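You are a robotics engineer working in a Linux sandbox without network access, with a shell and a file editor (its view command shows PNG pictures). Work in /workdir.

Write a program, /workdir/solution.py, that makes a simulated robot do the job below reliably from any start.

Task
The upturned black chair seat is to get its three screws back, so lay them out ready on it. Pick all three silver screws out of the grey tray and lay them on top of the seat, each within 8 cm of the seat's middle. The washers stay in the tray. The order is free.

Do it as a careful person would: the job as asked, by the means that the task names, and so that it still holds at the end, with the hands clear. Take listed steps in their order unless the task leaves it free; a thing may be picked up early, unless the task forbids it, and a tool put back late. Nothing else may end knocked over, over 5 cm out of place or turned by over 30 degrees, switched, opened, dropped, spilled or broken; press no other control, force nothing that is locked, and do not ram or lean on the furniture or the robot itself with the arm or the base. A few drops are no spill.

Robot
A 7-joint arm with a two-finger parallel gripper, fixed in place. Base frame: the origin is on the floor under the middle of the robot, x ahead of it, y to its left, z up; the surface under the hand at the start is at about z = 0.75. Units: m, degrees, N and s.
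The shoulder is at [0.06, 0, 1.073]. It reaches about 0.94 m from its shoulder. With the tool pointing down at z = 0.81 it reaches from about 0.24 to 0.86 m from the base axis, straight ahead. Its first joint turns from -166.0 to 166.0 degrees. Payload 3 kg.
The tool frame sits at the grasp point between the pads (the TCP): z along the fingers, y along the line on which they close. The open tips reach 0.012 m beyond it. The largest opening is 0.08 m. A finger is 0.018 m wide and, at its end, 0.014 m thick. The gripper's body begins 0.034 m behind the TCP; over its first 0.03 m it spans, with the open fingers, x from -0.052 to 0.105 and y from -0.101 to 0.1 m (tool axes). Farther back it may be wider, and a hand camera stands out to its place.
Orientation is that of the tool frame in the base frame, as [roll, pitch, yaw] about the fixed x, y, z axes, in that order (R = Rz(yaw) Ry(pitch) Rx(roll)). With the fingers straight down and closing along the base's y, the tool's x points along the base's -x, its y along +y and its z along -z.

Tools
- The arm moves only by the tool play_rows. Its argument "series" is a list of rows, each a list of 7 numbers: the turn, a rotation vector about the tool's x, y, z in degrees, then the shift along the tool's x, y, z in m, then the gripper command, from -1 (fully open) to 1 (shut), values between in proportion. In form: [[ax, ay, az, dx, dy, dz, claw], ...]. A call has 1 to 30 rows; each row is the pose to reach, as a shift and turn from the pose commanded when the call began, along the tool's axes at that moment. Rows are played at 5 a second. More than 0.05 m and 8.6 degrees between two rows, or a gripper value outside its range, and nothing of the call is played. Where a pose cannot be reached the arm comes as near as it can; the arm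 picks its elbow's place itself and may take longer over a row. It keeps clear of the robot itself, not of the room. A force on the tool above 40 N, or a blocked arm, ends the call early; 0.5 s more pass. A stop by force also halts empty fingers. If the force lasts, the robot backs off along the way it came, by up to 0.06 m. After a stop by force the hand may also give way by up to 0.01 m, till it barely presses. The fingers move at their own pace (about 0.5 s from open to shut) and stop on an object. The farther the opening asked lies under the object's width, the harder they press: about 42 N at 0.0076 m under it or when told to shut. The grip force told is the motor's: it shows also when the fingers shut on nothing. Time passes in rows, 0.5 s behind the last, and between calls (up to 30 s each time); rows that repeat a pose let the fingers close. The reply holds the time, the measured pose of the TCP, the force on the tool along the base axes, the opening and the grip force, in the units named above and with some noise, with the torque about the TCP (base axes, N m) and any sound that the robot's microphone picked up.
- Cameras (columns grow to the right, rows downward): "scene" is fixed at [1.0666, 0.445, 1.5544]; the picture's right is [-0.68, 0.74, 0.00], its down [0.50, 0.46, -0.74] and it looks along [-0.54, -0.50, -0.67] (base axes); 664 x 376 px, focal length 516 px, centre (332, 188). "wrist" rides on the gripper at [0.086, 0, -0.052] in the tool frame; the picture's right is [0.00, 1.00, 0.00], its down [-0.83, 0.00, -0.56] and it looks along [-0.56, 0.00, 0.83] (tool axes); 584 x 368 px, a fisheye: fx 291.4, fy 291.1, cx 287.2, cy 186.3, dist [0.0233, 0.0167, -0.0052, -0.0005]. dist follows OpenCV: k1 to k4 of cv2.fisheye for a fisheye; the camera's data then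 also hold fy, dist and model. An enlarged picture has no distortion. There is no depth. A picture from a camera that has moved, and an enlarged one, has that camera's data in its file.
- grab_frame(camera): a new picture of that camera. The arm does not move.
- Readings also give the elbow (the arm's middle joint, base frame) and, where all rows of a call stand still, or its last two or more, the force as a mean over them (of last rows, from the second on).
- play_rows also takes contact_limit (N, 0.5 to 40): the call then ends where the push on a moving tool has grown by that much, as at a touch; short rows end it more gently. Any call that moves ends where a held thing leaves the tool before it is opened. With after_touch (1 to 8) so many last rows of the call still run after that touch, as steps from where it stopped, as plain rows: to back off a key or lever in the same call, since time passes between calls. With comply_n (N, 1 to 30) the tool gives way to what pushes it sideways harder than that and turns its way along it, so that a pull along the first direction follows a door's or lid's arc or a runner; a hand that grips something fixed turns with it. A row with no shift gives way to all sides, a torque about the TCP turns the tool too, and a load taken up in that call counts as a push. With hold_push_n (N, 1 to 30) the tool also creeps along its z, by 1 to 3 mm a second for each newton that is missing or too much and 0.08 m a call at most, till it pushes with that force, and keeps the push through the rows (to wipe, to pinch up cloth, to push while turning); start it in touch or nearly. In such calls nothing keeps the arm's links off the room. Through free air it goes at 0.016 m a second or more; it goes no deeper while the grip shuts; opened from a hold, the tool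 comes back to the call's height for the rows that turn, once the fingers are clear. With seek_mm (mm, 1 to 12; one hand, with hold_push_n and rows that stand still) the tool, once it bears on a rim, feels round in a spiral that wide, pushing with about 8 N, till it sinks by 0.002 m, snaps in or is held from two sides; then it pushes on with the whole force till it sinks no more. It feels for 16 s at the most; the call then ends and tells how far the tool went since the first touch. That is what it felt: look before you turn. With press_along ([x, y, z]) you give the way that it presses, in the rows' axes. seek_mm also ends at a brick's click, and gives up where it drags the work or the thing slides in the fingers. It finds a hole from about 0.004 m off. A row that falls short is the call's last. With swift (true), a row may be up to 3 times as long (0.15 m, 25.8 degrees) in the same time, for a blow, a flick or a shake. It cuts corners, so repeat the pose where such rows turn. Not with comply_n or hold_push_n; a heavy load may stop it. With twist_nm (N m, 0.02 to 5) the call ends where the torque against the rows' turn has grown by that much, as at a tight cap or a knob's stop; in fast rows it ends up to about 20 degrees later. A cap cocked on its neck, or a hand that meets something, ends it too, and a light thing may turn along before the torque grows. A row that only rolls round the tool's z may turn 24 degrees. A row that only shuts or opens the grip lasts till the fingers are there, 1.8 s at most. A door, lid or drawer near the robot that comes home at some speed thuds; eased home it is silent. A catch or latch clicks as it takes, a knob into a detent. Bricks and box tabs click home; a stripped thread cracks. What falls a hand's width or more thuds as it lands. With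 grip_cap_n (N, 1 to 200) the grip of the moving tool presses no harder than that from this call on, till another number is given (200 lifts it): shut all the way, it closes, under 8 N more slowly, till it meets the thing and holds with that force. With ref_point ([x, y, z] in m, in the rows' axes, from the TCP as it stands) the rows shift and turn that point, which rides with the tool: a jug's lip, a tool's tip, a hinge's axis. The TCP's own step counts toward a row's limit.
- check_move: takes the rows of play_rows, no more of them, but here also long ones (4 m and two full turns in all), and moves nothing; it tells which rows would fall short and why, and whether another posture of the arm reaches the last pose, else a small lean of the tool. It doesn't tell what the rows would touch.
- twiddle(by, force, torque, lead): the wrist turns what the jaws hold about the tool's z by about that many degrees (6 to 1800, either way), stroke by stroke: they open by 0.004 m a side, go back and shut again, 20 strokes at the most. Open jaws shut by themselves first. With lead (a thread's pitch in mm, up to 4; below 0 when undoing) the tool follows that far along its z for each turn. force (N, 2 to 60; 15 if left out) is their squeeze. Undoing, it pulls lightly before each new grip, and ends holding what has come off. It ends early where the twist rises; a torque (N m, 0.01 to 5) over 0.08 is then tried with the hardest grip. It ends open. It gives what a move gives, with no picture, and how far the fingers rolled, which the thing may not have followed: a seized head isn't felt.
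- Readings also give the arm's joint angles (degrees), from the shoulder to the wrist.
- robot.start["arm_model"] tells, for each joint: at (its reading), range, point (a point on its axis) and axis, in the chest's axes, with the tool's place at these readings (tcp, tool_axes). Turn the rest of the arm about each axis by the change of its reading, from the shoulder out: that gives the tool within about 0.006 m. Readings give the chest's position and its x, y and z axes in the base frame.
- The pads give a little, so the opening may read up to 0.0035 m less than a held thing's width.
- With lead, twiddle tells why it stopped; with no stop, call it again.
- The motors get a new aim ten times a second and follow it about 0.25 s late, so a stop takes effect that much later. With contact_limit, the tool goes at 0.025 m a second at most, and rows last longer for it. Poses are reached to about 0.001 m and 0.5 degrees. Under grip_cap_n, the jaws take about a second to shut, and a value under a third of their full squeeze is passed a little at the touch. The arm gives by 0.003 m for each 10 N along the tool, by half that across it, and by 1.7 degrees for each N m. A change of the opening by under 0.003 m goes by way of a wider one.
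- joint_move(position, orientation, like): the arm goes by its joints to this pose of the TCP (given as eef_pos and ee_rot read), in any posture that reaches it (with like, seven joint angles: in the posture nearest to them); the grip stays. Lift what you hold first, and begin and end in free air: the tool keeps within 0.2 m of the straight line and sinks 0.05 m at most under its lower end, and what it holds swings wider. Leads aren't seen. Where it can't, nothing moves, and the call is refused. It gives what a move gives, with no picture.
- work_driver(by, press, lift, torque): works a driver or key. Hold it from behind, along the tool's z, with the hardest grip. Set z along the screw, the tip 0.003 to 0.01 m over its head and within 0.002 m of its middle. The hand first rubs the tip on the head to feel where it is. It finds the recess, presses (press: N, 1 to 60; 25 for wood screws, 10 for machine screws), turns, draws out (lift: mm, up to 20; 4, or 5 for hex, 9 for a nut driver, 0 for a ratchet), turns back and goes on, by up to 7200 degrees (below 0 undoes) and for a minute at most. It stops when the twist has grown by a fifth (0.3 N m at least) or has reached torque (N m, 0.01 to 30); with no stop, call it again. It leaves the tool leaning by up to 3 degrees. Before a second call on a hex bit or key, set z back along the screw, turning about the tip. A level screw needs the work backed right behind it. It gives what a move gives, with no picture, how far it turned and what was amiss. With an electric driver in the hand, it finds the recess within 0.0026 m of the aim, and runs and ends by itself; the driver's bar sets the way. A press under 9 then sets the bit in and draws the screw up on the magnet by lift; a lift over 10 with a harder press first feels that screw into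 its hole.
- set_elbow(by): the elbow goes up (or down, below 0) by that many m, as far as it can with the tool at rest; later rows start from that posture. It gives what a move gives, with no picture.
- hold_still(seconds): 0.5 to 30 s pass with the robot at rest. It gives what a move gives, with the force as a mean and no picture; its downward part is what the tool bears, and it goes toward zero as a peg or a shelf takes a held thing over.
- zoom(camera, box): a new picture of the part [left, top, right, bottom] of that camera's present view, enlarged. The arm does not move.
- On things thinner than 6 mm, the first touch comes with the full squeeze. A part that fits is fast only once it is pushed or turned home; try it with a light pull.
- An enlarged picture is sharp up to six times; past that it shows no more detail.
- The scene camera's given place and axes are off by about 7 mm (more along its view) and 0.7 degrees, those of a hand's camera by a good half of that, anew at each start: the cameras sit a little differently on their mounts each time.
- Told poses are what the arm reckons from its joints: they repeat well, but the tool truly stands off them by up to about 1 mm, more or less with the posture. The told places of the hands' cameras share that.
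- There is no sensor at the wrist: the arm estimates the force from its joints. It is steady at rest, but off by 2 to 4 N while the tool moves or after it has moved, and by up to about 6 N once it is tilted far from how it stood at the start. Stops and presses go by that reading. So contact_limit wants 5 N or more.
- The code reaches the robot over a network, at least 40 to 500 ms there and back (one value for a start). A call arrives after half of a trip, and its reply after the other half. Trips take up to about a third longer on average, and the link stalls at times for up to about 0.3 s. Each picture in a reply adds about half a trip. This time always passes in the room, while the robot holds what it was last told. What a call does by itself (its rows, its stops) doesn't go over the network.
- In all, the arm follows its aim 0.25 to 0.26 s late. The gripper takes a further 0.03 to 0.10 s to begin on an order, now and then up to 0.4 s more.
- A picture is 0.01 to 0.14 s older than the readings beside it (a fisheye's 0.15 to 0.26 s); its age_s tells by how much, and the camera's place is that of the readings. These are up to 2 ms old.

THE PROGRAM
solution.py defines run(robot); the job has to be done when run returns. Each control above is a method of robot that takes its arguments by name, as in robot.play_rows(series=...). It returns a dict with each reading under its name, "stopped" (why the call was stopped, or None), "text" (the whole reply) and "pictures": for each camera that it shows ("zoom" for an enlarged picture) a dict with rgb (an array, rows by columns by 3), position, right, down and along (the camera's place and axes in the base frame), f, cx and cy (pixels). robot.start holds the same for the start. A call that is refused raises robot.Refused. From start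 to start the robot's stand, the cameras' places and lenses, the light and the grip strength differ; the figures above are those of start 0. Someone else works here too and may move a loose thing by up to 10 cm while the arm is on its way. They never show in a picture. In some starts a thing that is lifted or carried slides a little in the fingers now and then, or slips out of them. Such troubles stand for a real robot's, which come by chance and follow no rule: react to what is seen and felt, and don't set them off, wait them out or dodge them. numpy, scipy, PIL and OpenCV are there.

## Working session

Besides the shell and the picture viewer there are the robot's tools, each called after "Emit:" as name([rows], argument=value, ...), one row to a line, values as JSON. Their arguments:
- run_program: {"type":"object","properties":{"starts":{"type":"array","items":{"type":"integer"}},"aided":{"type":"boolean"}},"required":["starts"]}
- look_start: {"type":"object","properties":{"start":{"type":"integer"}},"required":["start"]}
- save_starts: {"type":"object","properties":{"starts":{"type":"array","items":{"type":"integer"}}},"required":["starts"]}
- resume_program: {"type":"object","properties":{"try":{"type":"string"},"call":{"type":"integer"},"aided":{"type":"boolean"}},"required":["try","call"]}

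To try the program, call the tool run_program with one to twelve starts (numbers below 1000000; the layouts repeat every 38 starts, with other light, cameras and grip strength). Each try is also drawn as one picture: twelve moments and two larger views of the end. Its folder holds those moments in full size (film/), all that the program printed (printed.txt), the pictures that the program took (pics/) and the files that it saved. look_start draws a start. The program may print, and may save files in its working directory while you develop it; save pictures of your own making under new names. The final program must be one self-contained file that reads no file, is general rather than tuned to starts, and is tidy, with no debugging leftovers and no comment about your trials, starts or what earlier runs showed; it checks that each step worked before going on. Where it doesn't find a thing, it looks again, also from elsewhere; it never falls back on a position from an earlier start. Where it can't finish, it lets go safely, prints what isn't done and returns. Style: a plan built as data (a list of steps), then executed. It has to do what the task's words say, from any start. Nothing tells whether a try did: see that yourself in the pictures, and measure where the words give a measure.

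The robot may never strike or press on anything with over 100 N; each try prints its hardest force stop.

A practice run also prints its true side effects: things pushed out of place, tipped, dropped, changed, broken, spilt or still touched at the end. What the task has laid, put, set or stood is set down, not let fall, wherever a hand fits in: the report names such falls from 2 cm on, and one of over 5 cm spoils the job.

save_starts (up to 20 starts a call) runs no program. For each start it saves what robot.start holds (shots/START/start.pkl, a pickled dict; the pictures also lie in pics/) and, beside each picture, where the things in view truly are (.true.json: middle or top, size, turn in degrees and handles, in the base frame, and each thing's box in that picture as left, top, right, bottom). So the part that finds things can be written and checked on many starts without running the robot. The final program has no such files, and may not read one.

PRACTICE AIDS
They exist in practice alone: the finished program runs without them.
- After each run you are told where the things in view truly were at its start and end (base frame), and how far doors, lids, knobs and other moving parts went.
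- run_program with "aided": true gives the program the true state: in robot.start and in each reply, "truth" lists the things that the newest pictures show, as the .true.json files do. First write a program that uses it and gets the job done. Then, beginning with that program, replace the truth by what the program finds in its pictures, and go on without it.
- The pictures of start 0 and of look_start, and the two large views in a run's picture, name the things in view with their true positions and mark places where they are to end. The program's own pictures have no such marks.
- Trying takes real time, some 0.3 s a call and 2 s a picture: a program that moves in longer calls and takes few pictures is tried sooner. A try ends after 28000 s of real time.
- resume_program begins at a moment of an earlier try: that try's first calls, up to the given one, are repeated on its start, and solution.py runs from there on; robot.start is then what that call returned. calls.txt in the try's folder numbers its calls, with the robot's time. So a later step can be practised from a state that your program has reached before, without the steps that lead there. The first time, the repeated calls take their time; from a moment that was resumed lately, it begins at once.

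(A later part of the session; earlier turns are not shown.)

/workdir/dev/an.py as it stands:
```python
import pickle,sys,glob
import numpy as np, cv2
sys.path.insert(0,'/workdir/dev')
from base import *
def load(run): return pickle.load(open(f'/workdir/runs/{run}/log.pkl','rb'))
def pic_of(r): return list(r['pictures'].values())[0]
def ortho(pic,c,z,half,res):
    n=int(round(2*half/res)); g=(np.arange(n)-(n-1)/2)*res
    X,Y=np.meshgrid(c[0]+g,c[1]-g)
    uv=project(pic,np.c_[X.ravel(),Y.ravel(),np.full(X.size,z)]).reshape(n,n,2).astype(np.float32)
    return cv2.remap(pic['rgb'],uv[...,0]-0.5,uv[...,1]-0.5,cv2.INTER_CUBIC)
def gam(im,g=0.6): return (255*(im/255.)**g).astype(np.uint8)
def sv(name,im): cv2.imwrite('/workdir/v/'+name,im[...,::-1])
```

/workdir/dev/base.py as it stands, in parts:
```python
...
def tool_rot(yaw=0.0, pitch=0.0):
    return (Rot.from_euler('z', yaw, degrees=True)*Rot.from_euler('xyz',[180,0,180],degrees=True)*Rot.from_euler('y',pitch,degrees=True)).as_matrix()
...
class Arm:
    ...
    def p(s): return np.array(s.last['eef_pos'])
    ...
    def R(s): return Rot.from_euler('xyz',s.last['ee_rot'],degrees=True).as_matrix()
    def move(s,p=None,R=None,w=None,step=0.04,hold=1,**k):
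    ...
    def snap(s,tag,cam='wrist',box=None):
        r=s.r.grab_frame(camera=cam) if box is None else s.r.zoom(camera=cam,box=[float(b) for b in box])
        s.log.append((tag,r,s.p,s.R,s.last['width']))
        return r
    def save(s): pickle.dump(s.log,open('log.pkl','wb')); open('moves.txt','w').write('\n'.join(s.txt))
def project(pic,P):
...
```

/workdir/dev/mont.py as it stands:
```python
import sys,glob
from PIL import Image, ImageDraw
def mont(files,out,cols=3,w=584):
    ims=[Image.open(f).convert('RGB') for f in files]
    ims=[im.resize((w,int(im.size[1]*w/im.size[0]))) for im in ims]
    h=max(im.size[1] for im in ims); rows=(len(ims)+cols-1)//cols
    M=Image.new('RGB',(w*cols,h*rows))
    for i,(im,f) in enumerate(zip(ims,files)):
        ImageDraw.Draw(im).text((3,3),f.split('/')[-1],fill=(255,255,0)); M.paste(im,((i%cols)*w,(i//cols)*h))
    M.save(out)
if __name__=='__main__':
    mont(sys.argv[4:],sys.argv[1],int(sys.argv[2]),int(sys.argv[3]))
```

View /workdir/v/m.png

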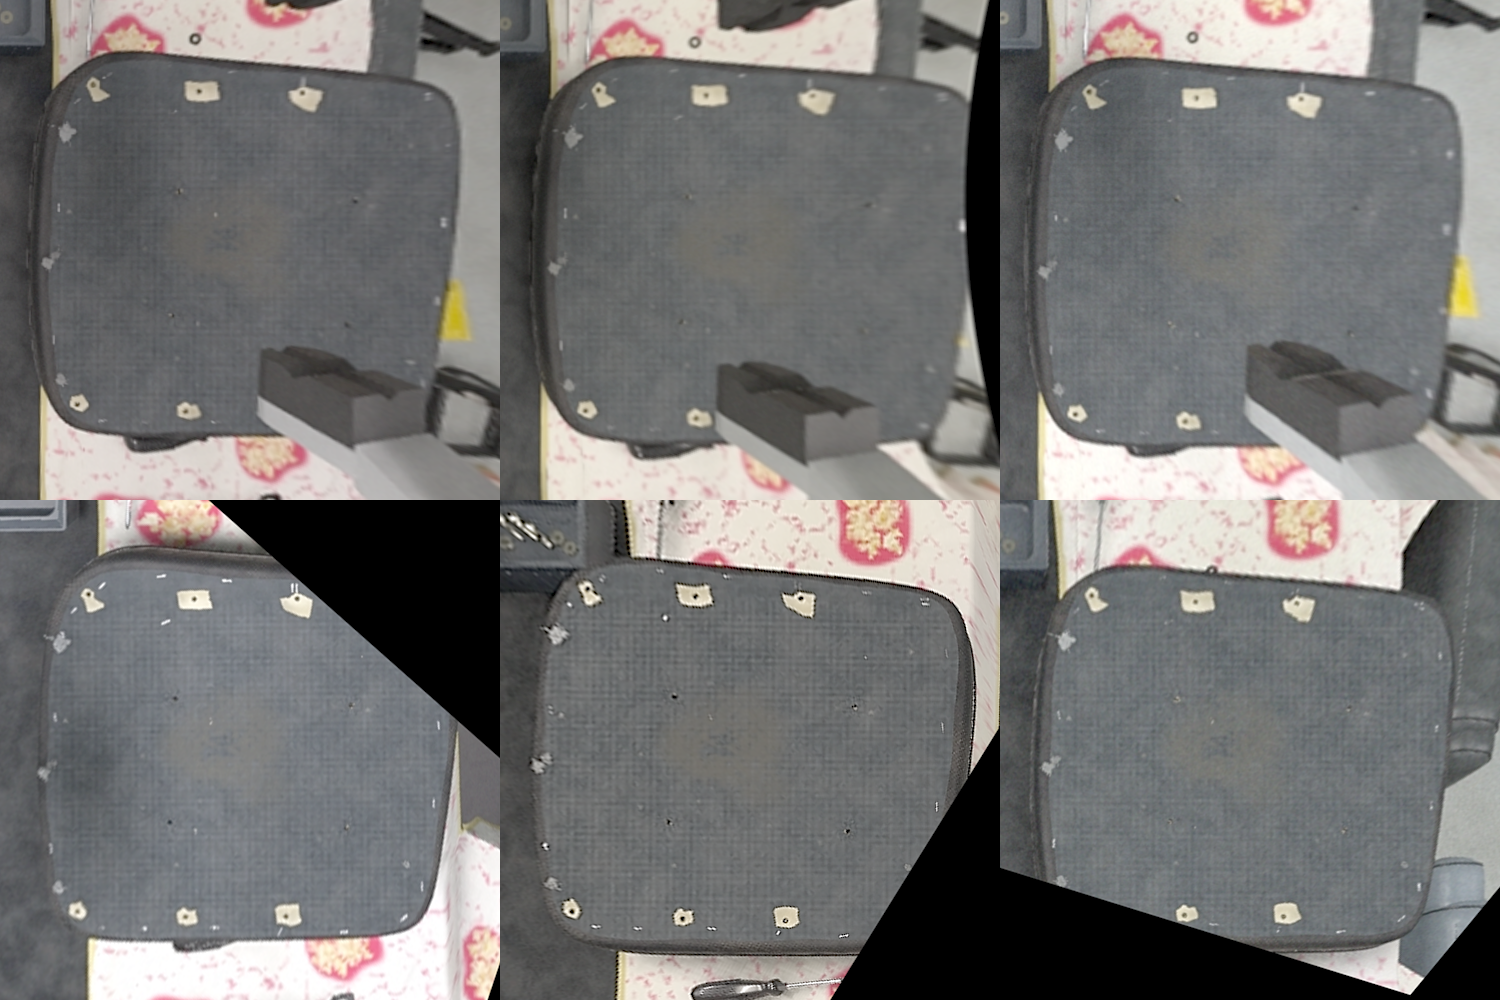

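```bash
cd /workdir/dev; cat > cal.py <<'E'
from an import *
from scipy.optimize import least_squares
def rays(pic,uv):
    x=(uv[:,0]-pic['cx'])/pic['f']; y=(uv[:,1]-pic['cy'])/pic.get('fy',pic['f'])
    if pic.get('model')=='fisheye':
        td=np.hypot(x,y); th=td.copy(); k=pic['dist']
        for _ in range(8): th=td/(1+k[0]*th**2+k[1]*th**4+k[2]*th**6+k[3]*th**8)
        s=np.sin(th)/np.maximum(td,1e-9); d=np.c_[x*s,y*s,np.cos(th)]
    else:
        d=np.c_[x,y,np.ones_like(x)]; d/=np.linalg.norm(d,axis=1)[:,None]
    return d
def axes(p): return np.array([p['right'],p['down'],p['along']])
def fix(pic,m):
    A=axes(pic); B=Rot.from_rotvec(m[3:]).as_matrix()@A
    return dict(pic,position=pic['position']+m[:3]@A,right=B[0],down=B[1],along=B[2])
def calib(pics,c,z=0.76,half=0.2,res=0.001,verbose=False):
    O=[cv2.cvtColor(gam(ortho(p,c,z,half,res)),cv2.COLOR_RGB2GRAY) for p in pics]
    n=len(O[0]); W=lambda q:np.c_[c[0]+(q[:,0]-(n-1)/2)*res,c[1]-(q[:,1]-(n-1)/2)*res,np.full(len(q),z)]
    sift=cv2.SIFT_create(contrastThreshold=0.02)
    K=[sift.detectAndCompute(o,None) for o in O]
    prs=[]
    for i in range(len(pics)):
        for j in range(i):
            M=cv2.BFMatcher(crossCheck=True).match(K[i][1],K[j][1])
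            a=W(np.array([K[i][0][m.queryIdx].pt for m in M])); b=W(np.array([K[j][0][m.trainIdx].pt for m in M]))
            ok=np.linalg.norm(a-b,axis=1)<0.025
            da=(a[ok]-pics[i]['position'])@axes(pics[i]).T; db=(b[ok]-pics[j]['position'])@axes(pics[j]).T
            prs.append((i,j,da,db))
    def res_(m):
        P=[fix(p,m) for p in pics]; out=[]
        for i,j,da,db in prs:
            u=da@axes(P[i]); v=db@axes(P[j]); nn=np.cross(u,v)
            out.append(nn@(P[i]['position']-P[j]['position'])/np.linalg.norm(nn,axis=1))
        return np.r_[np.concatenate(out)/0.0003,m[:3]/0.004,m[3:]/0.007]
    def res2(m):
        P=[fix(p,m) for p in pics]; out=[]
        for i,j,da,db in prs:
            u=da@axes(P[i]); v=db@axes(P[j])
            a=P[i]['position']+u*((0.751-P[i]['position'][2])/u[:,2])[:,None]
            b=P[j]['position']+v*((0.751-P[j]['position'][2])/v[:,2])[:,None]
            out.append((a-b)[:,:2].ravel())
        return np.r_[np.concatenate(out)/0.0003,m[:3]/0.004,m[3:]/0.007]
    o=[]
    for f in (res_,res2):
        m=np.zeros(6)
        for fs in (8,1): m=least_squares(f,m,loss='cauchy',f_scale=fs,x_scale=0.003).x
        o.append(m)
        if verbose: print(len(f(m)),(abs(f(m))<2).sum(),np.round(m[:3]*1000,1),np.round(np.degrees(m[3:]),2))
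    return o
if __name__=='__main__':
  ims=[]
  for s in range(1,9):
    L=load(f'006_start{s}')
    sc=np.array(sorted(t['centre'] for t in L[0][1]['truth'] if t['name']=='screw'))
    pics=[pic_of(l[1]) for l in L if l[0]=='cal']+[pic_of([l for l in L if l[0]=='look'][0][1])]
    print(s); ms=calib(pics,sc.mean(0)+[0.1,0,0],verbose=True)
    for tag in ('lookz','nearz'):
      z=pic_of([l for l in L if l[0]==tag][0][1])
      for m in ms:
        im=ortho(fix(z,m),sc[0],0.7875,0.01,0.0002).copy(); cv2.drawMarker(im,(50,50),(255,0,0),cv2.MARKER_TILTED_CROSS,14); ims.append(im)
  sv('m.png',np.hstack([np.vstack(ims[i*4:i*4+4]) for i in range(8)]))
E
python3 cal.py
```

```text
1
833 629 [-3.3 -3.5  0.8] [0.33 0.18 0.39]
1660 897 [-3.6 -3.6  2.4] [0.35 0.09 0.5 ]
2
687 473 [ 0.5 -0.3 10.6] [0.35 0.18 0.08]
1368 658 [ 0.4 -0.7 12.8] [0.38 0.15 0.11]
3
729 549 [ 1.3 -0.8 -2.5] [-0.73 -0.03 -0.23]
1452 791 [ 1.5 -2.3 -0.3] [-0.74  0.02 -0.28]
4
846 580 [4.7 1.5 4.4] [-0.09  0.13 -0.14]
1686 791 [5.  1.4 5.1] [-0.02  0.14 -0.07]
5
770 471 [ 0.1  3.1 -3.6] [-0.34 -0.28  0.31]
1534 682 [ 0.4  0.6 -1.1] [-0.34 -0.18  0.14]
6
842 549 [ 2.7 -1.9  3.8] [ 0.15 -0.53  0.92]
1678 727 [ 2.6 -2.7  5.9] [ 0.16 -0.59  0.99]
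7
829 554 [-4.8  4.5  5.3] [-0.32 -0.3   0.2 ]
1652 860 [-3.9  0.5  8.5] [-0.31  0.09 -0.35]
8
760 484 [-5.1  4.9 10.4] [-0.39  0.3  -0.02]
1514 595 [-4.7  2.2 12.9] [-0.38  0.38 -0.08]
```

View /workdir/v/m.png

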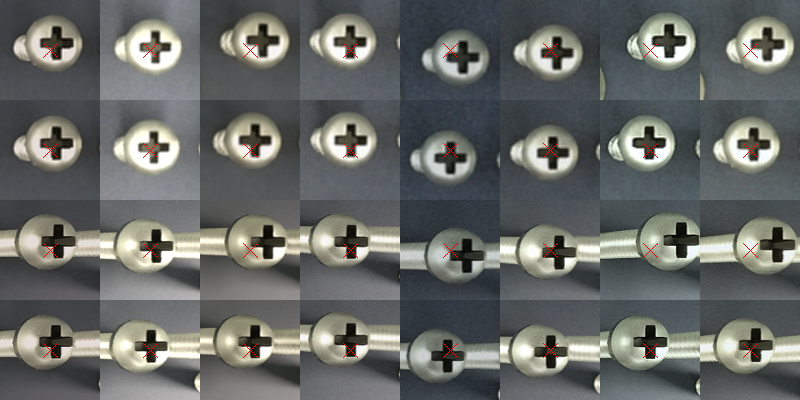

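```bash
cd /workdir/dev; cat > fing.py <<'E'
from cal import *
def toolview(pic,p,R,x=0.009,res=0.0002,ylim=0.045,z0=-0.025,z1=0.02):
    Y,Z=np.meshgrid(np.arange(-ylim,ylim,res),np.arange(z0,z1,res))
    P=np.c_[np.full(Y.size,x),Y.ravel(),Z.ravel()]@R.T+p
    uv=project(pic,P).reshape(*Y.shape,2).astype(np.float32)
    return cv2.remap(pic['rgb'],uv[...,0]-0.5,uv[...,1]-0.5,cv2.INTER_CUBIC)
if __name__=='__main__':
  ims=[]; MS={}
  for s in range(1,9):
    L=load(f'006_start{s}')
    sc=np.array(sorted(t['centre'] for t in L[0][1]['truth'] if t['name']=='screw'))
    pics=[pic_of(l[1]) for l in L if l[0]=='cal']+[pic_of([l for l in L if l[0]=='look'][0][1])]
    m=calib(pics,sc.mean(0)+[0.1,0,0])[1]; MS[s]=m
    l=[l for l in L if l[0]=='held'][0]
    im=gam(toolview(fix(pic_of(l[1]),m),l[2],l[3],res=0.00015,ylim=0.03)).copy()
    for y in (-0.0053,0.0053,-0.0193,0.0193): u=int((y+0.03)/0.00015); im[::4,u]=(255,0,0)
    for z in (0,0.012): v=int((z+0.025)/0.00015); im[v,::4]=(255,0,0)
    ims.append(im)
  pickle.dump(MS,open('ms.pkl','wb'))
  sv('m.png',np.vstack([np.hstack(ims[:4]),np.hstack(ims[4:])]))
E
python3 fing.py
```

```text
(no output)
```

View /workdir/v/m.png

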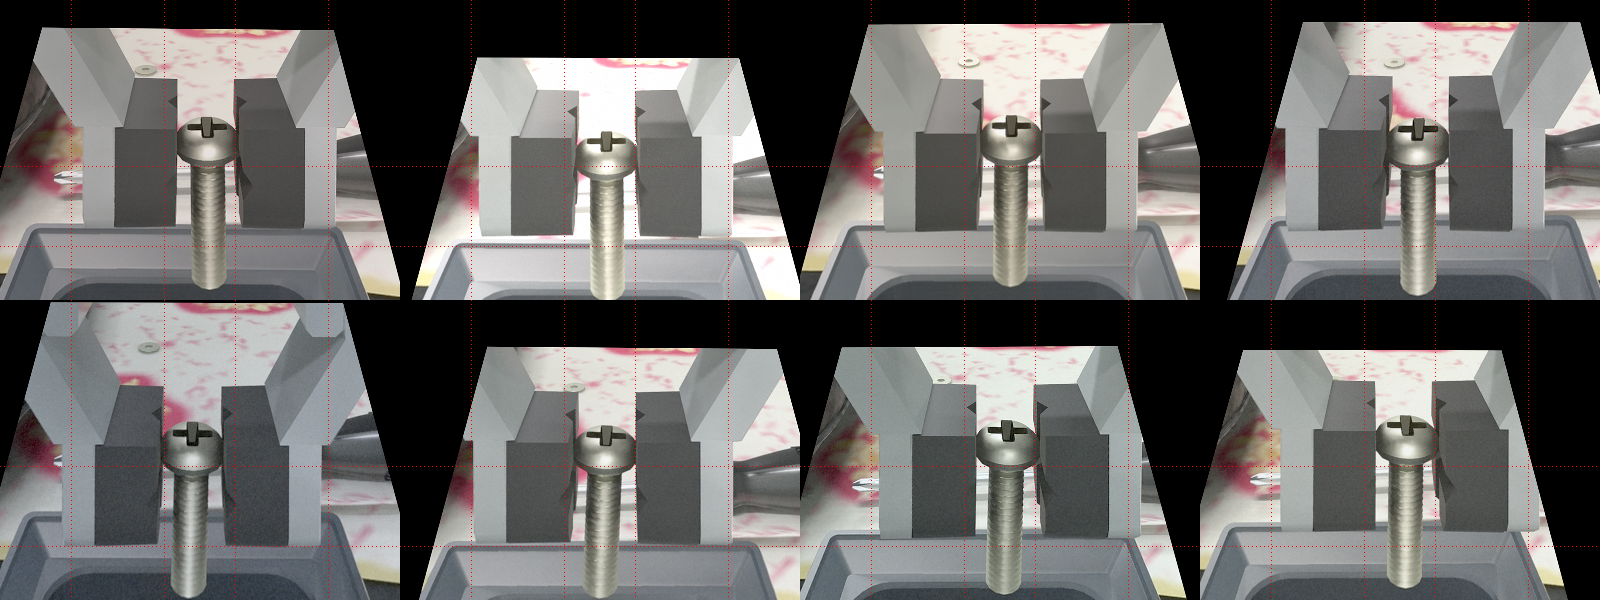

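```bash
cd /workdir/dev; python3 - <<'E'
from cal import *
for s in (1,5):
    L=load(f'006_start{s}')
    for l in L[:16]:
        if 'wrist' not in l[1]['pictures'] and l[0] not in('lookz','nearz','held','held2'): continue
        w=l[1]['pictures'].get('wrist',pic_of(l[1]))
        print(s,l[0],np.round(l[3].T@(w['position']-l[2])*1000,1),np.round(l[3].T@w['along'],4),np.round(l[3].T@w['right'],4), np.round(w['position']-l[2]-l[3]@[0.086,0,-0.052],4), 'eef_pos' in l[1])
E
head -c 2500 ../runs/006_start1/moves.txt
```

```text
1 start [ 85.5   1.  -51.8] [-5.632e-01  1.000e-04  8.262e-01] [4.e-04 1.e+00 1.e-04] [ 0.0005  0.001  -0.0002] True
1 survey [ 85.3   1.2 -51.9] [-5.614e-01 -2.000e-04  8.275e-01] [-1.e-04  1.e+00  1.e-04] [ 0.0007  0.0012 -0.0002] False
1 cal [ 86.7   1.6 -52. ] [-0.5627  0.0014  0.8267] [ 5.0e-04  1.0e+00 -1.2e-03] [ 0.0006  0.0016 -0.    ] False
1 cal [ 84.7   0.5 -51.7] [-5.620e-01 -8.000e-04  8.271e-01] [-6.e-04  1.e+00  4.e-04] [ 0.0006  0.0013 -0.0003] False
1 cal [ 85.5   1.  -51.7] [-5.630e-01  7.000e-04  8.264e-01] [ 1.1e-03  1.0e+00 -1.0e-04] [ 0.0005  0.001  -0.0003] False
1 look [ 85.6   1.3 -52. ] [-5.621e-01 -2.000e-04  8.271e-01] [0.e+00 1.e+00 2.e-04] [ 0.0004  0.0013 -0.0002] False
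1 lookz [ 85.7   1.3 -51.8] [-5.623e-01 -2.000e-04  8.270e-01] [1.e-04 1.e+00 2.e-04] [ 0.0003  0.0013 -0.0003] False
1 near [ 85.4   1.4 -51.9] [-5.621e-01 -1.000e-04  8.271e-01] [0.e+00 1.e+00 1.e-04] [ 0.0006  0.0014 -0.0001] False
1 nearz [ 85.4   1.4 -51.9] [-5.620e-01 -1.000e-04  8.271e-01] [0.e+00 1.e+00 1.e-04] [ 0.0006  0.0014 -0.0001] False
1 held [ 85.5   1.3 -52.1] [-5.630e-01  1.000e-04  8.265e-01] [1.e-03 1.e+00 4.e-04] [0.0005 0.0013 0.0001] False
1 held2 [ 85.7   1.6 -51. ] [-5.636e-01  3.000e-04  8.261e-01] [7.e-04 1.e+00 1.e-04] [ 0.0006  0.0016 -0.0008] False
1 after [ 85.6   1.1 -52.2] [-5.621e-01 -1.000e-04  8.270e-01] [-3.e-04  1.e+00  0.e+00] [0.0004 0.0011 0.0003] False
1 look [ 85.3   1.3 -52.4] [-5.624e-01 -3.000e-04  8.268e-01] [-5.e-04  1.e+00 -0.e+00] [0.0008 0.0013 0.0001] False
1 lookz [ 85.3   1.3 -52.4] [-0.5624  0.      0.827 ] [-6.e-04  1.e+00 -4.e-04] [0.0008 0.0013 0.0001] False
5 start [ 87.2  -1.4 -52. ] [-5.631e-01  1.000e-04  8.265e-01] [1.3e-03 1.0e+00 7.0e-04] [-0.0012 -0.0014 -0.    ] True
5 survey [ 86.9  -1.5 -51.6] [-0.5625 -0.0012  0.8268] [-2.0e-04  1.0e+00  1.5e-03] [-0.0009 -0.0015 -0.0002] False
5 cal [ 85.7  -1.6 -51.8] [-5.627e-01  1.000e-04  8.267e-01] [4.e-04 1.e+00 3.e-04] [-0.0009 -0.0014 -0.0002] False
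5 cal [ 88.   -0.5 -51.5] [-5.625e-01 -2.000e-04  8.268e-01] [8.0000e-04 1.0001e+00 7.0000e-04] [-0.0011 -0.0017 -0.0005] False
5 cal [ 86.9  -1.5 -51.8] [-0.5622  0.      0.827 ] [0.002  1.     0.0014] [-0.0009 -0.0015 -0.0002] False
5 look [ 86.9  -1.5 -51.7] [-5.631e-01 -2.000e-04  8.264e-01] [0.0012 1.     0.0011] [-0.001  -0.0015  0.    ] False
5 lookz [ 86.9  -1.5 -51.7] [-5.634e-01 -2.000e-04  8.261e-01] [0.0013 1.     0.001 ] [-0.001  -0.0015  0.    ] False
5 near [ 86.8  -1.3 -51.6] [-0.5626 -0.0009  0.8267] [0.0019 1.     0.0024] [-0.0008 -0.0012 -0.0004] False
5 nearz [ 86.8  -1.3 -51.6] [-0.5624 -0.0009  0.8268] [0.002  1.     0.0025] [-0.0008 -0.0012 -0.0004] False
5 held [ 86.8  -1.2 -51.6] [-0.5636 -0.0015  0.8261] [3.0e-04 1.0e+00 1.9e-03] [-0.0008 -0.0012 -0.0004] False
5 held2 [ 86.9  -1.3 -52.5] [-5.624e-01  2.000e-04  8.268e-01] [0.0018 1.     0.001 ] [-0.001  -0.0013  0.0002] False
5 after [ 87.5  -1.1 -51.6] [-0.5628 -0.0011  0.8265] [2.0e-04 1.0e+00 1.4e-03] [-0.0015 -0.0011 -0.0004] False
5 look [ 86.7  -1.6 -51.8] [-5.623e-01 -3.000e-04  8.269e-01] [8.e-04 1.e+00 9.e-04] [-0.0007 -0.0016  0.0001] False
5 lookz [ 86.6  -1.7 -51.8] [-5.623e-01 -2.000e-04  8.269e-01] [7.e-04 1.e+00 7.e-04] [-0.0006 -0.0017 -0.    ] False
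('move', array([0.5 , 0.05, 1.15]), '->', [0.4998, 0.0505, 1.1502], [-180.0, -9.8, 179.8], 'F', [-2.2, -1.5, -1.2], 'w', 0.0799, 0.1, None, 't', 1.6, [])
('move', array([0.475 , 0.3017, 0.945 ]), '->', [0.4737, 0.3016, 0.9446], [-179.7, -0.3, 135.1], 'F', [-2.0, 0.0, -0.2], 'w', 0.0799, 0.1, None, 't', 4.3, [])
('move', array([0.475 , 0.3017, 0.945 ]), '->', [0.4748, 0.3009, 0.9457], [-179.8, 0.4, -134.8], 'F', [-2.1, -1.3, -1.9], 'w', 0.0799, 0.1, None, 't', 7.8, [])
('move', array([0.475 , 0.3017, 0.945 ]), '->', [0.475, 0.3018, 0.9448], [-179.7, 0.0, 180.0], 'F', [-1.3, -1.1, -1.3], 'w', 0.0799, 0.0, None, 't', 10.1, [])
('move', array([0.445 , 0.3017, 0.885 ]), '->', [0.4449, 0.3016, 0.885], [179.8, -19.9, -179.8], 'F', [-0.8, -0.2, -1.3], 'w', 0.03, 0.0, None, 't', 11.6, [])
('move', array([0.425, 0.305, 0.825]), '->', [0.4248, 0.3052, 0.8251], [180.0, -0.3, 179.9], 'F', [-0.9, -1.7, -1.8], 'w', 0.03, 0.0, None, 't', 13.3, [])
('move', array([0.425, 0.305, 0.787]), '->', [0.4253, 0.3051, 0.7869], [-180.0, 0.2, 179.9], 'F', [-3.1, -1.4, -1.7], 'w', 0.03, 0.0, None, 't', 15.0, [])
('move', array([0.4253, 0.3051, 0.7869]), '->', [0.4252, 0.3051, 0.7868], [-180.0, 0.2, 179.9], 'F', [-3.0, -1.3, -1.2], 'w', 0.0105, 16.5, None, 't', 18.0, [])
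('move', array([0.425, 0.305, 0.89 ]), '->', [0.4246, 0.3048, 0.8895], [179.9, -0.3, 179.9], 'F', [-3.0, -1.6, -3.4], 'w', 0.0105, 15.8, None, 't', 19.8, [])
('move', array([ 0.755, -0.053,  0.89 ]), '->', [0.756, -0.0522, 0.8919], [180.0, 19.9, -179.9], 'F', [-0.5, -2.1, -0.7], 'w', 0.0105, 17.1, None, 't', 24.1, [])
('move', array([ 0.755, -0.053,  0.866]), '->', [0.7554, -0.0529, 0.8667], [-179.9, 20.2, -179.8], 'F', [-1.8, -1.5, -2.7], 'w', 0.0105, 16.9, None, 't', 25.2, [])
('move', array([ 0.755, -0.053,  0.844]), '->', [0.7554, -0.0531, 0.8543], [-179.9, 20.2, -179.8], 'F', [-1.5, -1.4, -0.3], 'w', 0.0105, 16.8, "stopped in row 9: the force on the tool changed by as much as was asked; the commanded pose now lies on the row's line, as far along as the tool got", 't', 27.5, [])
('move', array([ 0.7554, -0.0531,  0.8543]), '->', [0.7554, -0.0531, 0.8543], [-179.9, 20.2, -179.9], 'F', [-1.7, -1.4, -0.9], 'w', 0.0246, 0.1, None, 't', 29.5, [])
('move', array([ 0.7554, -0.0531,  0.9343]), '->', [0.755, -0.053, 0.9345], [179.9, -0.1, 179.8], 'F', [-0.6, -1.3, -1.3], 'w', 0.0246, 0.1, None, 't', 30.9, [])
('move', array([0.445 , 0.3017, 0.885 ]), '->', [0.4448, 0.3016, 0.8839], [-179.8, -19.9, 179.9], 'F', [-1.1, -2.3, 
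```

```bash
cd /workdir; cat > dev/e3.py <<'E'
def things(r,n): return [t for t in r['truth'] if t['name']==n]
def run(robot):
    a=Arm(robot)
    try: job(a,robot)
    finally: a.save()
def path(a,poses,**k):
    rows=[[*Rot.from_matrix(a.R.T@R).as_rotvec(degrees=True),*(a.R.T@(p-a.p)),a.claw] for p,R in poses]
    a.last=L=a.r.play_rows(series=[[float(x) for x in r] for r in rows],**k)
    print('path',L['eef_pos'],L['ee_rot'],L['wrist_force'],L['width'],L['finger_force'],(L['stopped'] or '')[:40])
def job(a,robot):
    a.log.append(('start',robot.start,a.p,a.R,0.08))
    seat=np.array(things(robot.start,'chair seat centre')[0]['top'])+[-0.018,0.01,0]
    sc=sorted(t['centre'] for t in things(robot.start,'screw'))
    for n,(s,cap) in enumerate(zip(sc,(15,6,3))):
        s=np.array(s)
        a.move(s+[0,0,0.11],tool_rot(),w=0.03)
        a.move(s+[0,0,0.014],tool_rot(),step=0.025)
        a.move(w=0,hold=6,grip_cap_n=15)
        a.move([s[0],s[1],0.89],tool_rot(),step=0.025)
        q=seat+[-0.01,(n-1)*0.036,0]
        a.move(q+[0,0,0.06],tool_rot(0,-20),step=0.03)
        a.move(q+[0,0,0.036],tool_rot(0,-20))
        a.move(q+[0,0,0.014],tool_rot(0,-20),step=0.002,contact_limit=5)
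        print('touch',a.p)
        a.move(hold=2,grip_cap_n=cap)
        z=a.R[:,2]; L=(a.p[2]-0.831)/-z[2]; tip=a.p+z*L; head=0.004; arm=L-head
        P=[]
        for f in np.linspace(0,1,9)[1:]:
            th=np.radians(20+f*(np.degrees(np.arccos(0.0095/arm))-20)); R=tool_rot(0,-20*(1-f))
            h=tip+arm*np.array([-np.sin(th),0,np.cos(th)])
            P.append((h-R[:,2]*head,R))
        path(a,P+P[-1:],contact_limit=12)
        r=a.snap('piv','wrist',[207,208,367,368]); print([(t['centre'],t['tilt']) for t in things(r,'screw') if np.linalg.norm(t['centre']-a.p)<0.035])
        a.move(w=0.018,hold=4)
        a.move(a.p+[0,0,0.08],tool_rot())
        r=a.snap('after'); print([(t['centre'],t['tilt'],t['yaw']) for t in things(r,'screw') if np.linalg.norm(t['centre']-q)<0.03])
    a.move(seat+[0,0.1,0.03],tool_rot())
    a.move(seat+[0,0.1,0.0],tool_rot(),step=0.002,contact_limit=5); print('tips',a.p,a.last['wrist_force'])
    a.move(a.p+[0,0,0.08],tool_rot())
    for p,R in (([0.87,0,0.842],tool_rot()),([0.9,0,0.842],tool_rot(0,-15)),([0.93,0,0.842],tool_rot(0,-15)),([0.84,0,0.842],tool_rot(90,0))):
        r=robot.check_move(series=[[*map(float,Rot.from_matrix(a.R.T@R).as_rotvec(degrees=True)),*map(float,a.R.T@(p-a.p)),0]]); print(r)
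E
cat dev/base.py dev/e3.py > solution.py
```

```text
(no output)
```

Emit:
run_program(starts=[10], aided=true)

```text
start 10: the program ran to its end; ended at 80 s after 46 calls; force stops 0; side effects: none; picture: runs/007_start10/film.png
truly, at the start (base frame, m): screw middle [0.475, 0.355, 0.775], turned -90.0 degrees; chair seat centre top [0.843, 0.017, 0.83], turned -90.0 degrees; screw middle [0.495, 0.355, 0.775], turned -90.0 degrees; screw middle [0.515, 0.345, 0.775], turned -90.0 degrees; washer middle [0.458, 0.346, 0.763], turned -30.0 degrees; screw tray middle [0.5, 0.35, 0.77], turned -90.0 degrees; washer middle [0.526, 0.353, 0.763], turned -70.0 degrees; washer middle [0.543, 0.339, 0.763], turned -50.0 degrees
truly, at the end (base frame, m): screw middle [0.811, -0.01, 0.834], turned -101.0 degrees; chair seat centre top [0.843, 0.017, 0.83], turned -90.0 degrees; screw middle [0.812, 0.027, 0.834], turned -81.0 degrees; screw middle [0.811, 0.065, 0.834], turned -82.0 degrees; chair seat middle [0.828, 0.032, 0.79], turned -90.0 degrees; washer middle [0.543, 0.339, 0.763], turned -50.0 degrees; cross-head screwdriver middle [0.666, 0.4, 0.764], turned -95.0 degrees; washer middle [0.526, 0.353, 0.763], turned -70.0 degrees; screw tray middle [0.5, 0.35, 0.77], turned -90.0 degrees
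truly, parts that move: rocking housing turns from 0 (shut) to 12 (open) degrees: -0 at the start, -0 to -0 on the way, -0 at the end; tension knob turns from 0 (shut) to 2160 (open) degrees: 720 at the start, 720 to 720 on the way, 720 at the end
 0.844]}, {'name': 'chair seat centre', 'top': [0.843, 0.017, 0.83], 'size': [0.2, 0.26], 'yaw': -90.0}, {'name': 'screw', 'centre': [0.812, 0.027, 0.834], 'size': [0.011, 0.011, 0.026], 'yaw': -81.0, 'tilt': 83, 'foot_top_z': [0.825, 0.844]}, {'name': 'screw', 'centre': [0.811, 0.065, 0.834], 'size': [0.011, 0.011, 0.026], 'yaw': -82.0, 'tilt': 83, 'foot_top_z': [0.827, 0.842]}, {'name': 'chair seat', 'centre': [0.828, 0.032, 0.79], 'size': [0.473, 0.519, 0.08], 'yaw': -90.0, 'tilt': 0, 'foot_top_z': [0.75, 0.83]}, {'name': 'washer', 'centre': [0.543, 0.339, 0.763], 'size': [0.018, 0.018, 0.002], 'yaw': -50.0, 'tilt': 0, 'foot_top_z': [0.762, 0.763]}, {'name': 'cross-head screwdriver', 'centre': [0.666, 0.4, 0.764], 'size': [0.237, 0.033, 0.028], 'yaw': -95.0, 'tilt': 0, 'foot_top_z': [0.75, 0.778], 'handles': [[0.672, 0.473, 0.764]]}, {'name': 'washer', 'centre': [0.526, 0.353, 0.763], 'size': [0.018, 0.018, 0.002], 'yaw': -70.0, 'tilt': 0, 'foot_top_z': [0.762, 0.763]}, {'name': 'screw tray', 'centre': [0.5, 0.35, 0.77], 'size': [0.124, 0.18, 0.04], 'yaw': -90.0, 'tilt': 0, 'foot_top_z': [0.75, 0.79]}], 'pictures': {}}
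{'stopped': None, 'text': 'every row is in reach', 'every row is in reach': '', 'truth': [{'name': 'screw', 'centre': [0.811, -0.01, 0.834], 'size': [0.011, 0.011, 0.026], 'yaw': -101.0, 'tilt': 83, 'foot_top_z': [0.825, 0.844]}, {'name': 'chair seat centre', 'top': [0.843, 0.017, 0.83], 'size': [0.2, 0.26], 'yaw': -90.0}, {'name': 'screw', 'centre': [0.812, 0.027, 0.834], 'size': [0.011, 0.011, 0.026], 'yaw': -81.0, 'tilt': 83, 'foot_top_z': [0.825, 0.844]}, {'name': 'screw', 'centre': [0.811, 0.065, 0.834], 'size': [0.011, 0.011, 0.026], 'yaw': -82.0, 'tilt': 83, 'foot_top_z': [0.827, 0.842]}, {'name': 'chair seat', 'centre': [0.828, 0.032, 0.79], 'size': [0.473, 0.519, 0.08], 'yaw': -90.0, 'tilt': 0, 'foot_top_z': [0.75, 0.83]}, {'name': 'washer', 'centre': [0.543, 0.339, 0.763], 'size': [0.018, 0.018, 0.002], 'yaw': -50.0, 'tilt': 0, 'foot_top_z': [0.762, 0.763]}, {'name': 'cross-head screwdriver', 'centre': [0.666, 0.4, 0.764], 'size': [0.237, 0.033, 0.028], 'yaw': -95.0, 'tilt': 0, 'foot_top_z': [0.75, 0.778], 'handles': [[0.672, 0.473, 0.764]]}, {'name': 'washer', 'centre': [0.526, 0.353, 0.763], 'size': [0.018, 0.018, 0.002], 'yaw': -70.0, 'tilt': 0, 'foot_top_z': [0.762, 0.763]}, {'name': 'screw tray', 'centre': [0.5, 0.35, 0.77], 'size': [0.124, 0.18, 0.04], 'yaw': -90.0, 'tilt': 0, 'foot_top_z': [0.75, 0.79]}], 'pictures': {}}
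```

```bash
cd /workdir; head -c 1800 runs/*_start10/printed.txt; python3 dev/mont.py v/m.png 3 400 runs/*_start10/pics/*zoom.png
```

```text
touch [ 0.8154 -0.0086  0.8569]
path [0.8029, -0.0094, 0.8448] [179.8, 0.2, -179.9] [0.9, -0.2, -0.8] 0.0101 13.5 
[([0.811, -0.012, 0.837], 68)]
[([0.811, -0.01, 0.834], 83, -101.0)]
touch [0.8157 0.0272 0.8559]
path [0.8029, 0.0266, 0.8444] [179.7, -0.2, -179.7] [1.0, -1.2, 0.9] 0.0101 18.4 
[([0.812, 0.029, 0.837], 68)]
[([0.812, 0.027, 0.834], 83, -81.0)]
touch [0.8149 0.0628 0.8564]
path [0.803, 0.0627, 0.8448] [179.9, 0.0, 179.8] [0.6, -0.1, 0.0] 0.0108 5.2 
[([0.812, 0.064, 0.837], 68)]
[([0.811, 0.065, 0.834], 83, -82.0)]
tips [0.8253 0.127  0.8423] [1.0, -0.3, 0.8]
{'stopped': None, 'text': 'every row is in reach', 'every row is in reach': '', 'truth': [{'name': 'screw', 'centre': [0.811, -0.01, 0.834], 'size': [0.011, 0.011, 0.026], 'yaw': -101.0, 'tilt': 83, 'foot_top_z': [0.825, 0.844]}, {'name': 'chair seat centre', 'top': [0.843, 0.017, 0.83], 'size': [0.2, 0.26], 'yaw': -90.0}, {'name': 'screw', 'centre': [0.812, 0.027, 0.834], 'size': [0.011, 0.011, 0.026], 'yaw': -81.0, 'tilt': 83, 'foot_top_z': [0.825, 0.844]}, {'name': 'screw', 'centre': [0.811, 0.065, 0.834], 'size': [0.011, 0.011, 0.026], 'yaw': -82.0, 'tilt': 83, 'foot_top_z': [0.827, 0.842]}, {'name': 'chair seat', 'centre': [0.828, 0.032, 0.79], 'size': [0.473, 0.519, 0.08], 'yaw': -90.0, 'tilt': 0, 'foot_top_z': [0.75, 0.83]}, {'name': 'washer', 'centre': [0.543, 0.339, 0.763], 'size': [0.018, 0.018, 0.002], 'yaw': -50.0, 'tilt': 0, 'foot_top_z': [0.762, 0.763]}, {'name': 'cross-head screwdriver', 'centre': [0.666, 0.4, 0.764], 'size': [0.237, 0.033, 0.028], 'yaw': -95.0, 'tilt': 0, 'foot_top_z': [0.75, 0.778], 'handles': [[0.672, 0.473, 0.764]]}, {'name':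 'washer', 'centre': [0.526, 0.353, 0.763], 'size': [0.018, 0.018, 0.002], 'yaw': -70.0, 'tilt': 0, 'foot_top_z': [0.762, 0.763]}, {'name': 's
```

View /workdir/v/m.png

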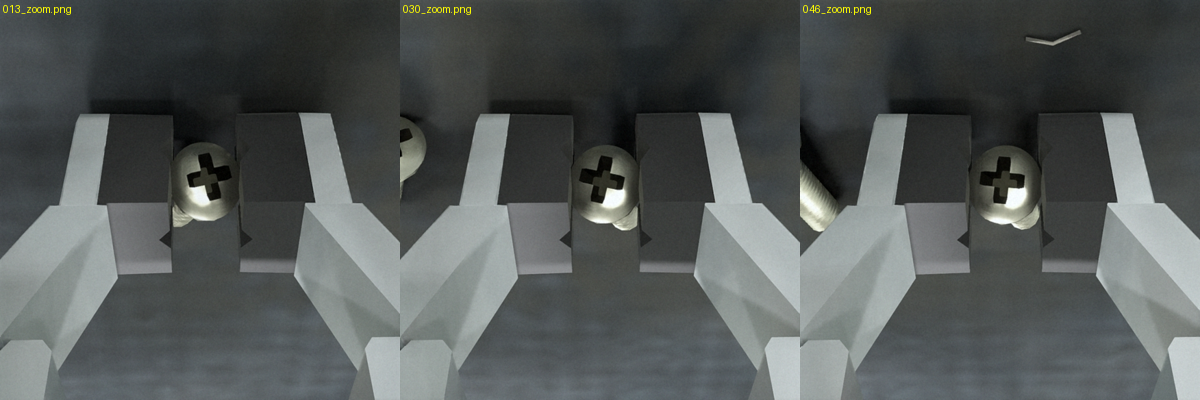

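```bash
cd /workdir; grep -o "'text': '[^']*'" runs/007_start10/printed.txt; cd dev; cat > geo.py <<'E'
from cal import *
def prep(s):
    L=load(f'006_start{s}')
    V=[l for l in L if l[0] in('cal','look','near','after','survey')][:7]
    A=np.vstack([np.c_[l[3],np.eye(3)] for l in V]); b=np.concatenate([pic_of(l[1])['position']-l[2] for l in V])
    x=np.linalg.lstsq(A,b,rcond=None)[0]; d=x[3:]
    sc=np.array(sorted(t['centre'] for t in L[0][1]['truth'] if t['name']=='screw'))
    sh=lambda p:dict(p,position=p['position']-d)
    pics=[sh(pic_of(l[1])) for l in L if l[0]=='cal']+[sh(pic_of([l for l in L if l[0]=='look'][0][1]))]
    m=calib(pics,sc.mean(0)+[0.1,0,0])[1]
    return L,sc,(lambda l:fix(sh(pic_of(l[1])),m)),x
def grid(im,c,half,res,step):
    im=im.copy(); n=len(im)
    for g in np.arange(-int(half/step),int(half/step)+1)*step:
        u=int(round((n-1)/2+g/res))
        if 0<=u<n: im[::3,u]=(255,0,0) if abs(g)>1e-6 else (0,255,0); im[u,::3]=(255,0,0) if abs(g)>1e-6 else (0,255,0)
    return im
if __name__=='__main__':
    ims=[]
    for s in range(1,9):
        L,sc,F,x=prep(s); print(np.round(x*1000,1))
        col=[]
        for tag in ('lookz','nearz'):
            im=ortho(F([l for l in L if l[0]==tag][0]),sc[0],0.7875,0.015,0.0002).copy(); cv2.drawMarker(im,(75,75),(255,0,0),cv2.MARKER_TILTED_CROSS,14); col.append(im)
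        ims.append(np.vstack(col))
    L,sc,F,x=prep(4); c=(0.45,0.25)
    p=F([l for l in L if l[0]=='look'][0])
    row=np.hstack([grid(gam(ortho(p,c,z,0.1,1/3000)),c,0.1,1/3000,0.02) for z in (0.79,0.762)])
    sv('m.png',np.vstack([np.hstack(ims),row]))
E
python3 geo.py
```

```text
'text': 'every row is in reach'
'text': 'every row is in reach'
'text': 'would fall short: row 1 (row 1: the arm is stretched; short by 0.036 m and 3.0 degrees; no clear posture reaches the last pose from here)'
'text': 'every row is in reach'
[ 86.2  -0.  -51.8   0.7   1.3   0.1]
[ 86.3  -0.  -50.7   0.9   0.9   1.1]
[ 86.1   0.3 -51.7   0.7   0.8   0.1]
[ 86.1  -0.1 -51.1  -0.8   1.6   0.7]
[ 86.3   0.2 -52.2  -0.7  -1.6  -0.4]
[ 86.5   0.  -51.4  -0.8   0.5   0.4]
[ 86.3  -0.3 -51.7  -1.4   1.4  -0. ]
[ 86.4   0.1 -52.6  -0.7   0.9  -0.8]
```

View /workdir/v/m.png

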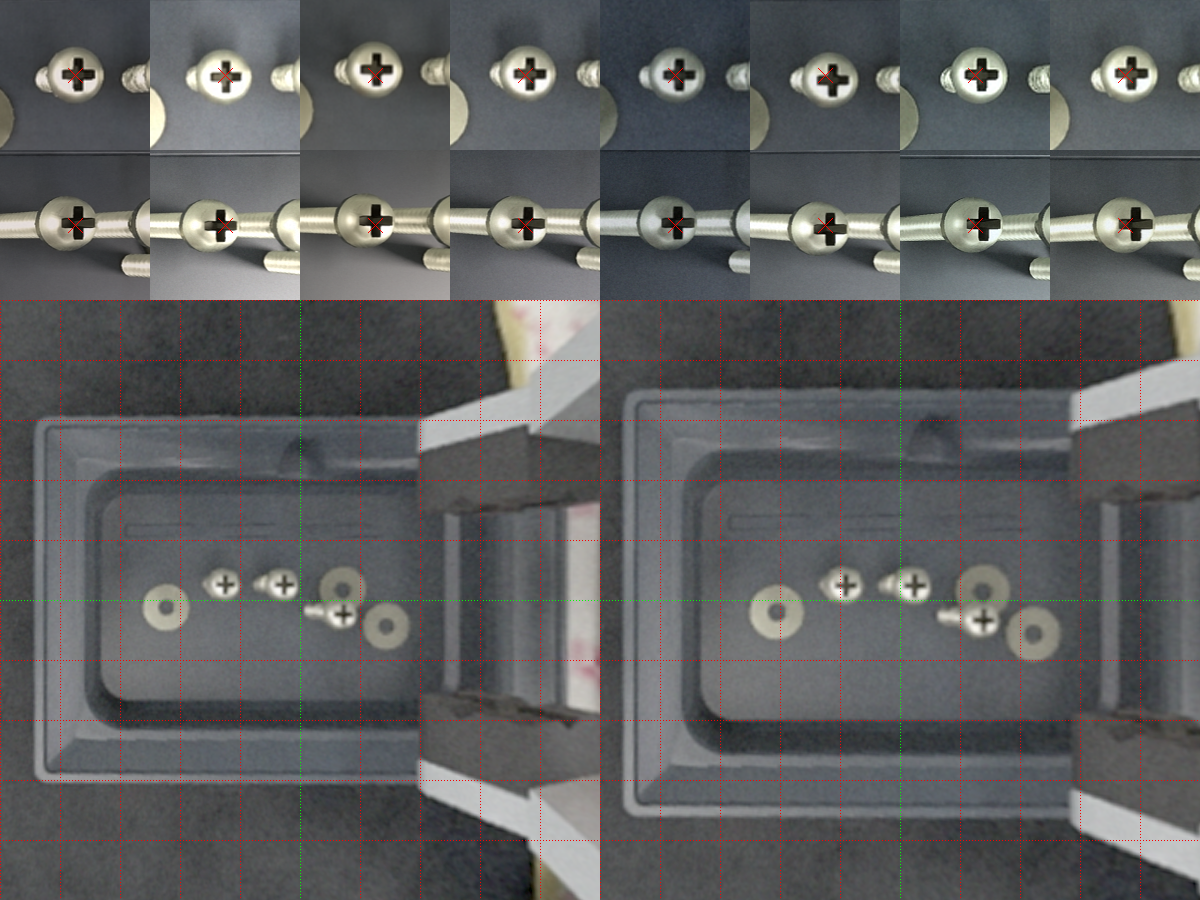

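```bash
cd /workdir/dev; cat > truthtab.py <<'E'
import json,numpy as np
def truth(s):
    T=json.load(open(f'/workdir/shots/{s}/pics/000_scene.true.json'))['things']
    c=np.array([t for t in T if t['name']=='chair seat centre'][0]['top'])
    return c+[-0.015,0.015,0], c+[-0.343,0.333,-0.04]
E
python3 - <<'E'
from geo import *
from truthtab import truth
O=[]
for s in range(38):
    d=pickle.load(open(f'../shots/{s}/start.pkl','rb')); c,_=truth(s)
    for k in ('scene',):
        o=ortho(d['pictures'][k],c,0.83,0.3,0.00075).astype(np.float32); o[o.sum(2)==0]=np.nan; O.append(o)
M=np.nan_to_num(np.nanmedian(O,0)).astype(np.uint8)
im=grid(gam(M),c,0.3,0.00075,0.05)
P=np.array([(-0.235,0.12),(-0.225,0.175),(-0.195,0.215),(-0.15,0.228),(0,0.222),(0.19,0.198),(0.23,0.18),(0.248,0.14),(0.245,0),(0.222,-0.16),(0.205,-0.205),(0.165,-0.225),(0,-0.232),(-0.17,-0.228),(-0.22,-0.205),(-0.24,-0.16),(-0.248,-0.02)])
for x,y in P: cv2.circle(im,(int(399.5+x/0.00075),int(399.5-y/0.00075)),3,(255,255,0),-1)
sv('m.png',im)
g=cv2.cvtColor(M,cv2.COLOR_RGB2GRAY); n,lab,st,ce=cv2.connectedComponentsWithStats((g>120).astype(np.uint8))
for i in range(1,n):
    if 100<st[i,4]<4000: print(np.round((ce[i]-399.5)*[0.00075,-0.00075],3),st[i,2:4]*0.75,st[i,4]*0.75**2,M[lab==i].mean(0).round())
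E
```

```text
[0.275 0.239] [10.5  11.25] 68.0625 [125. 133. 127.]
[-0.064  0.181] [32.25 20.25] 487.125 [172. 165. 140.]
[0.061 0.174] [30.75 23.25] 476.4375 [168. 161. 136.]
[ 0.045 -0.199] [24. 18.] 230.0625 [152. 145. 123.]
```

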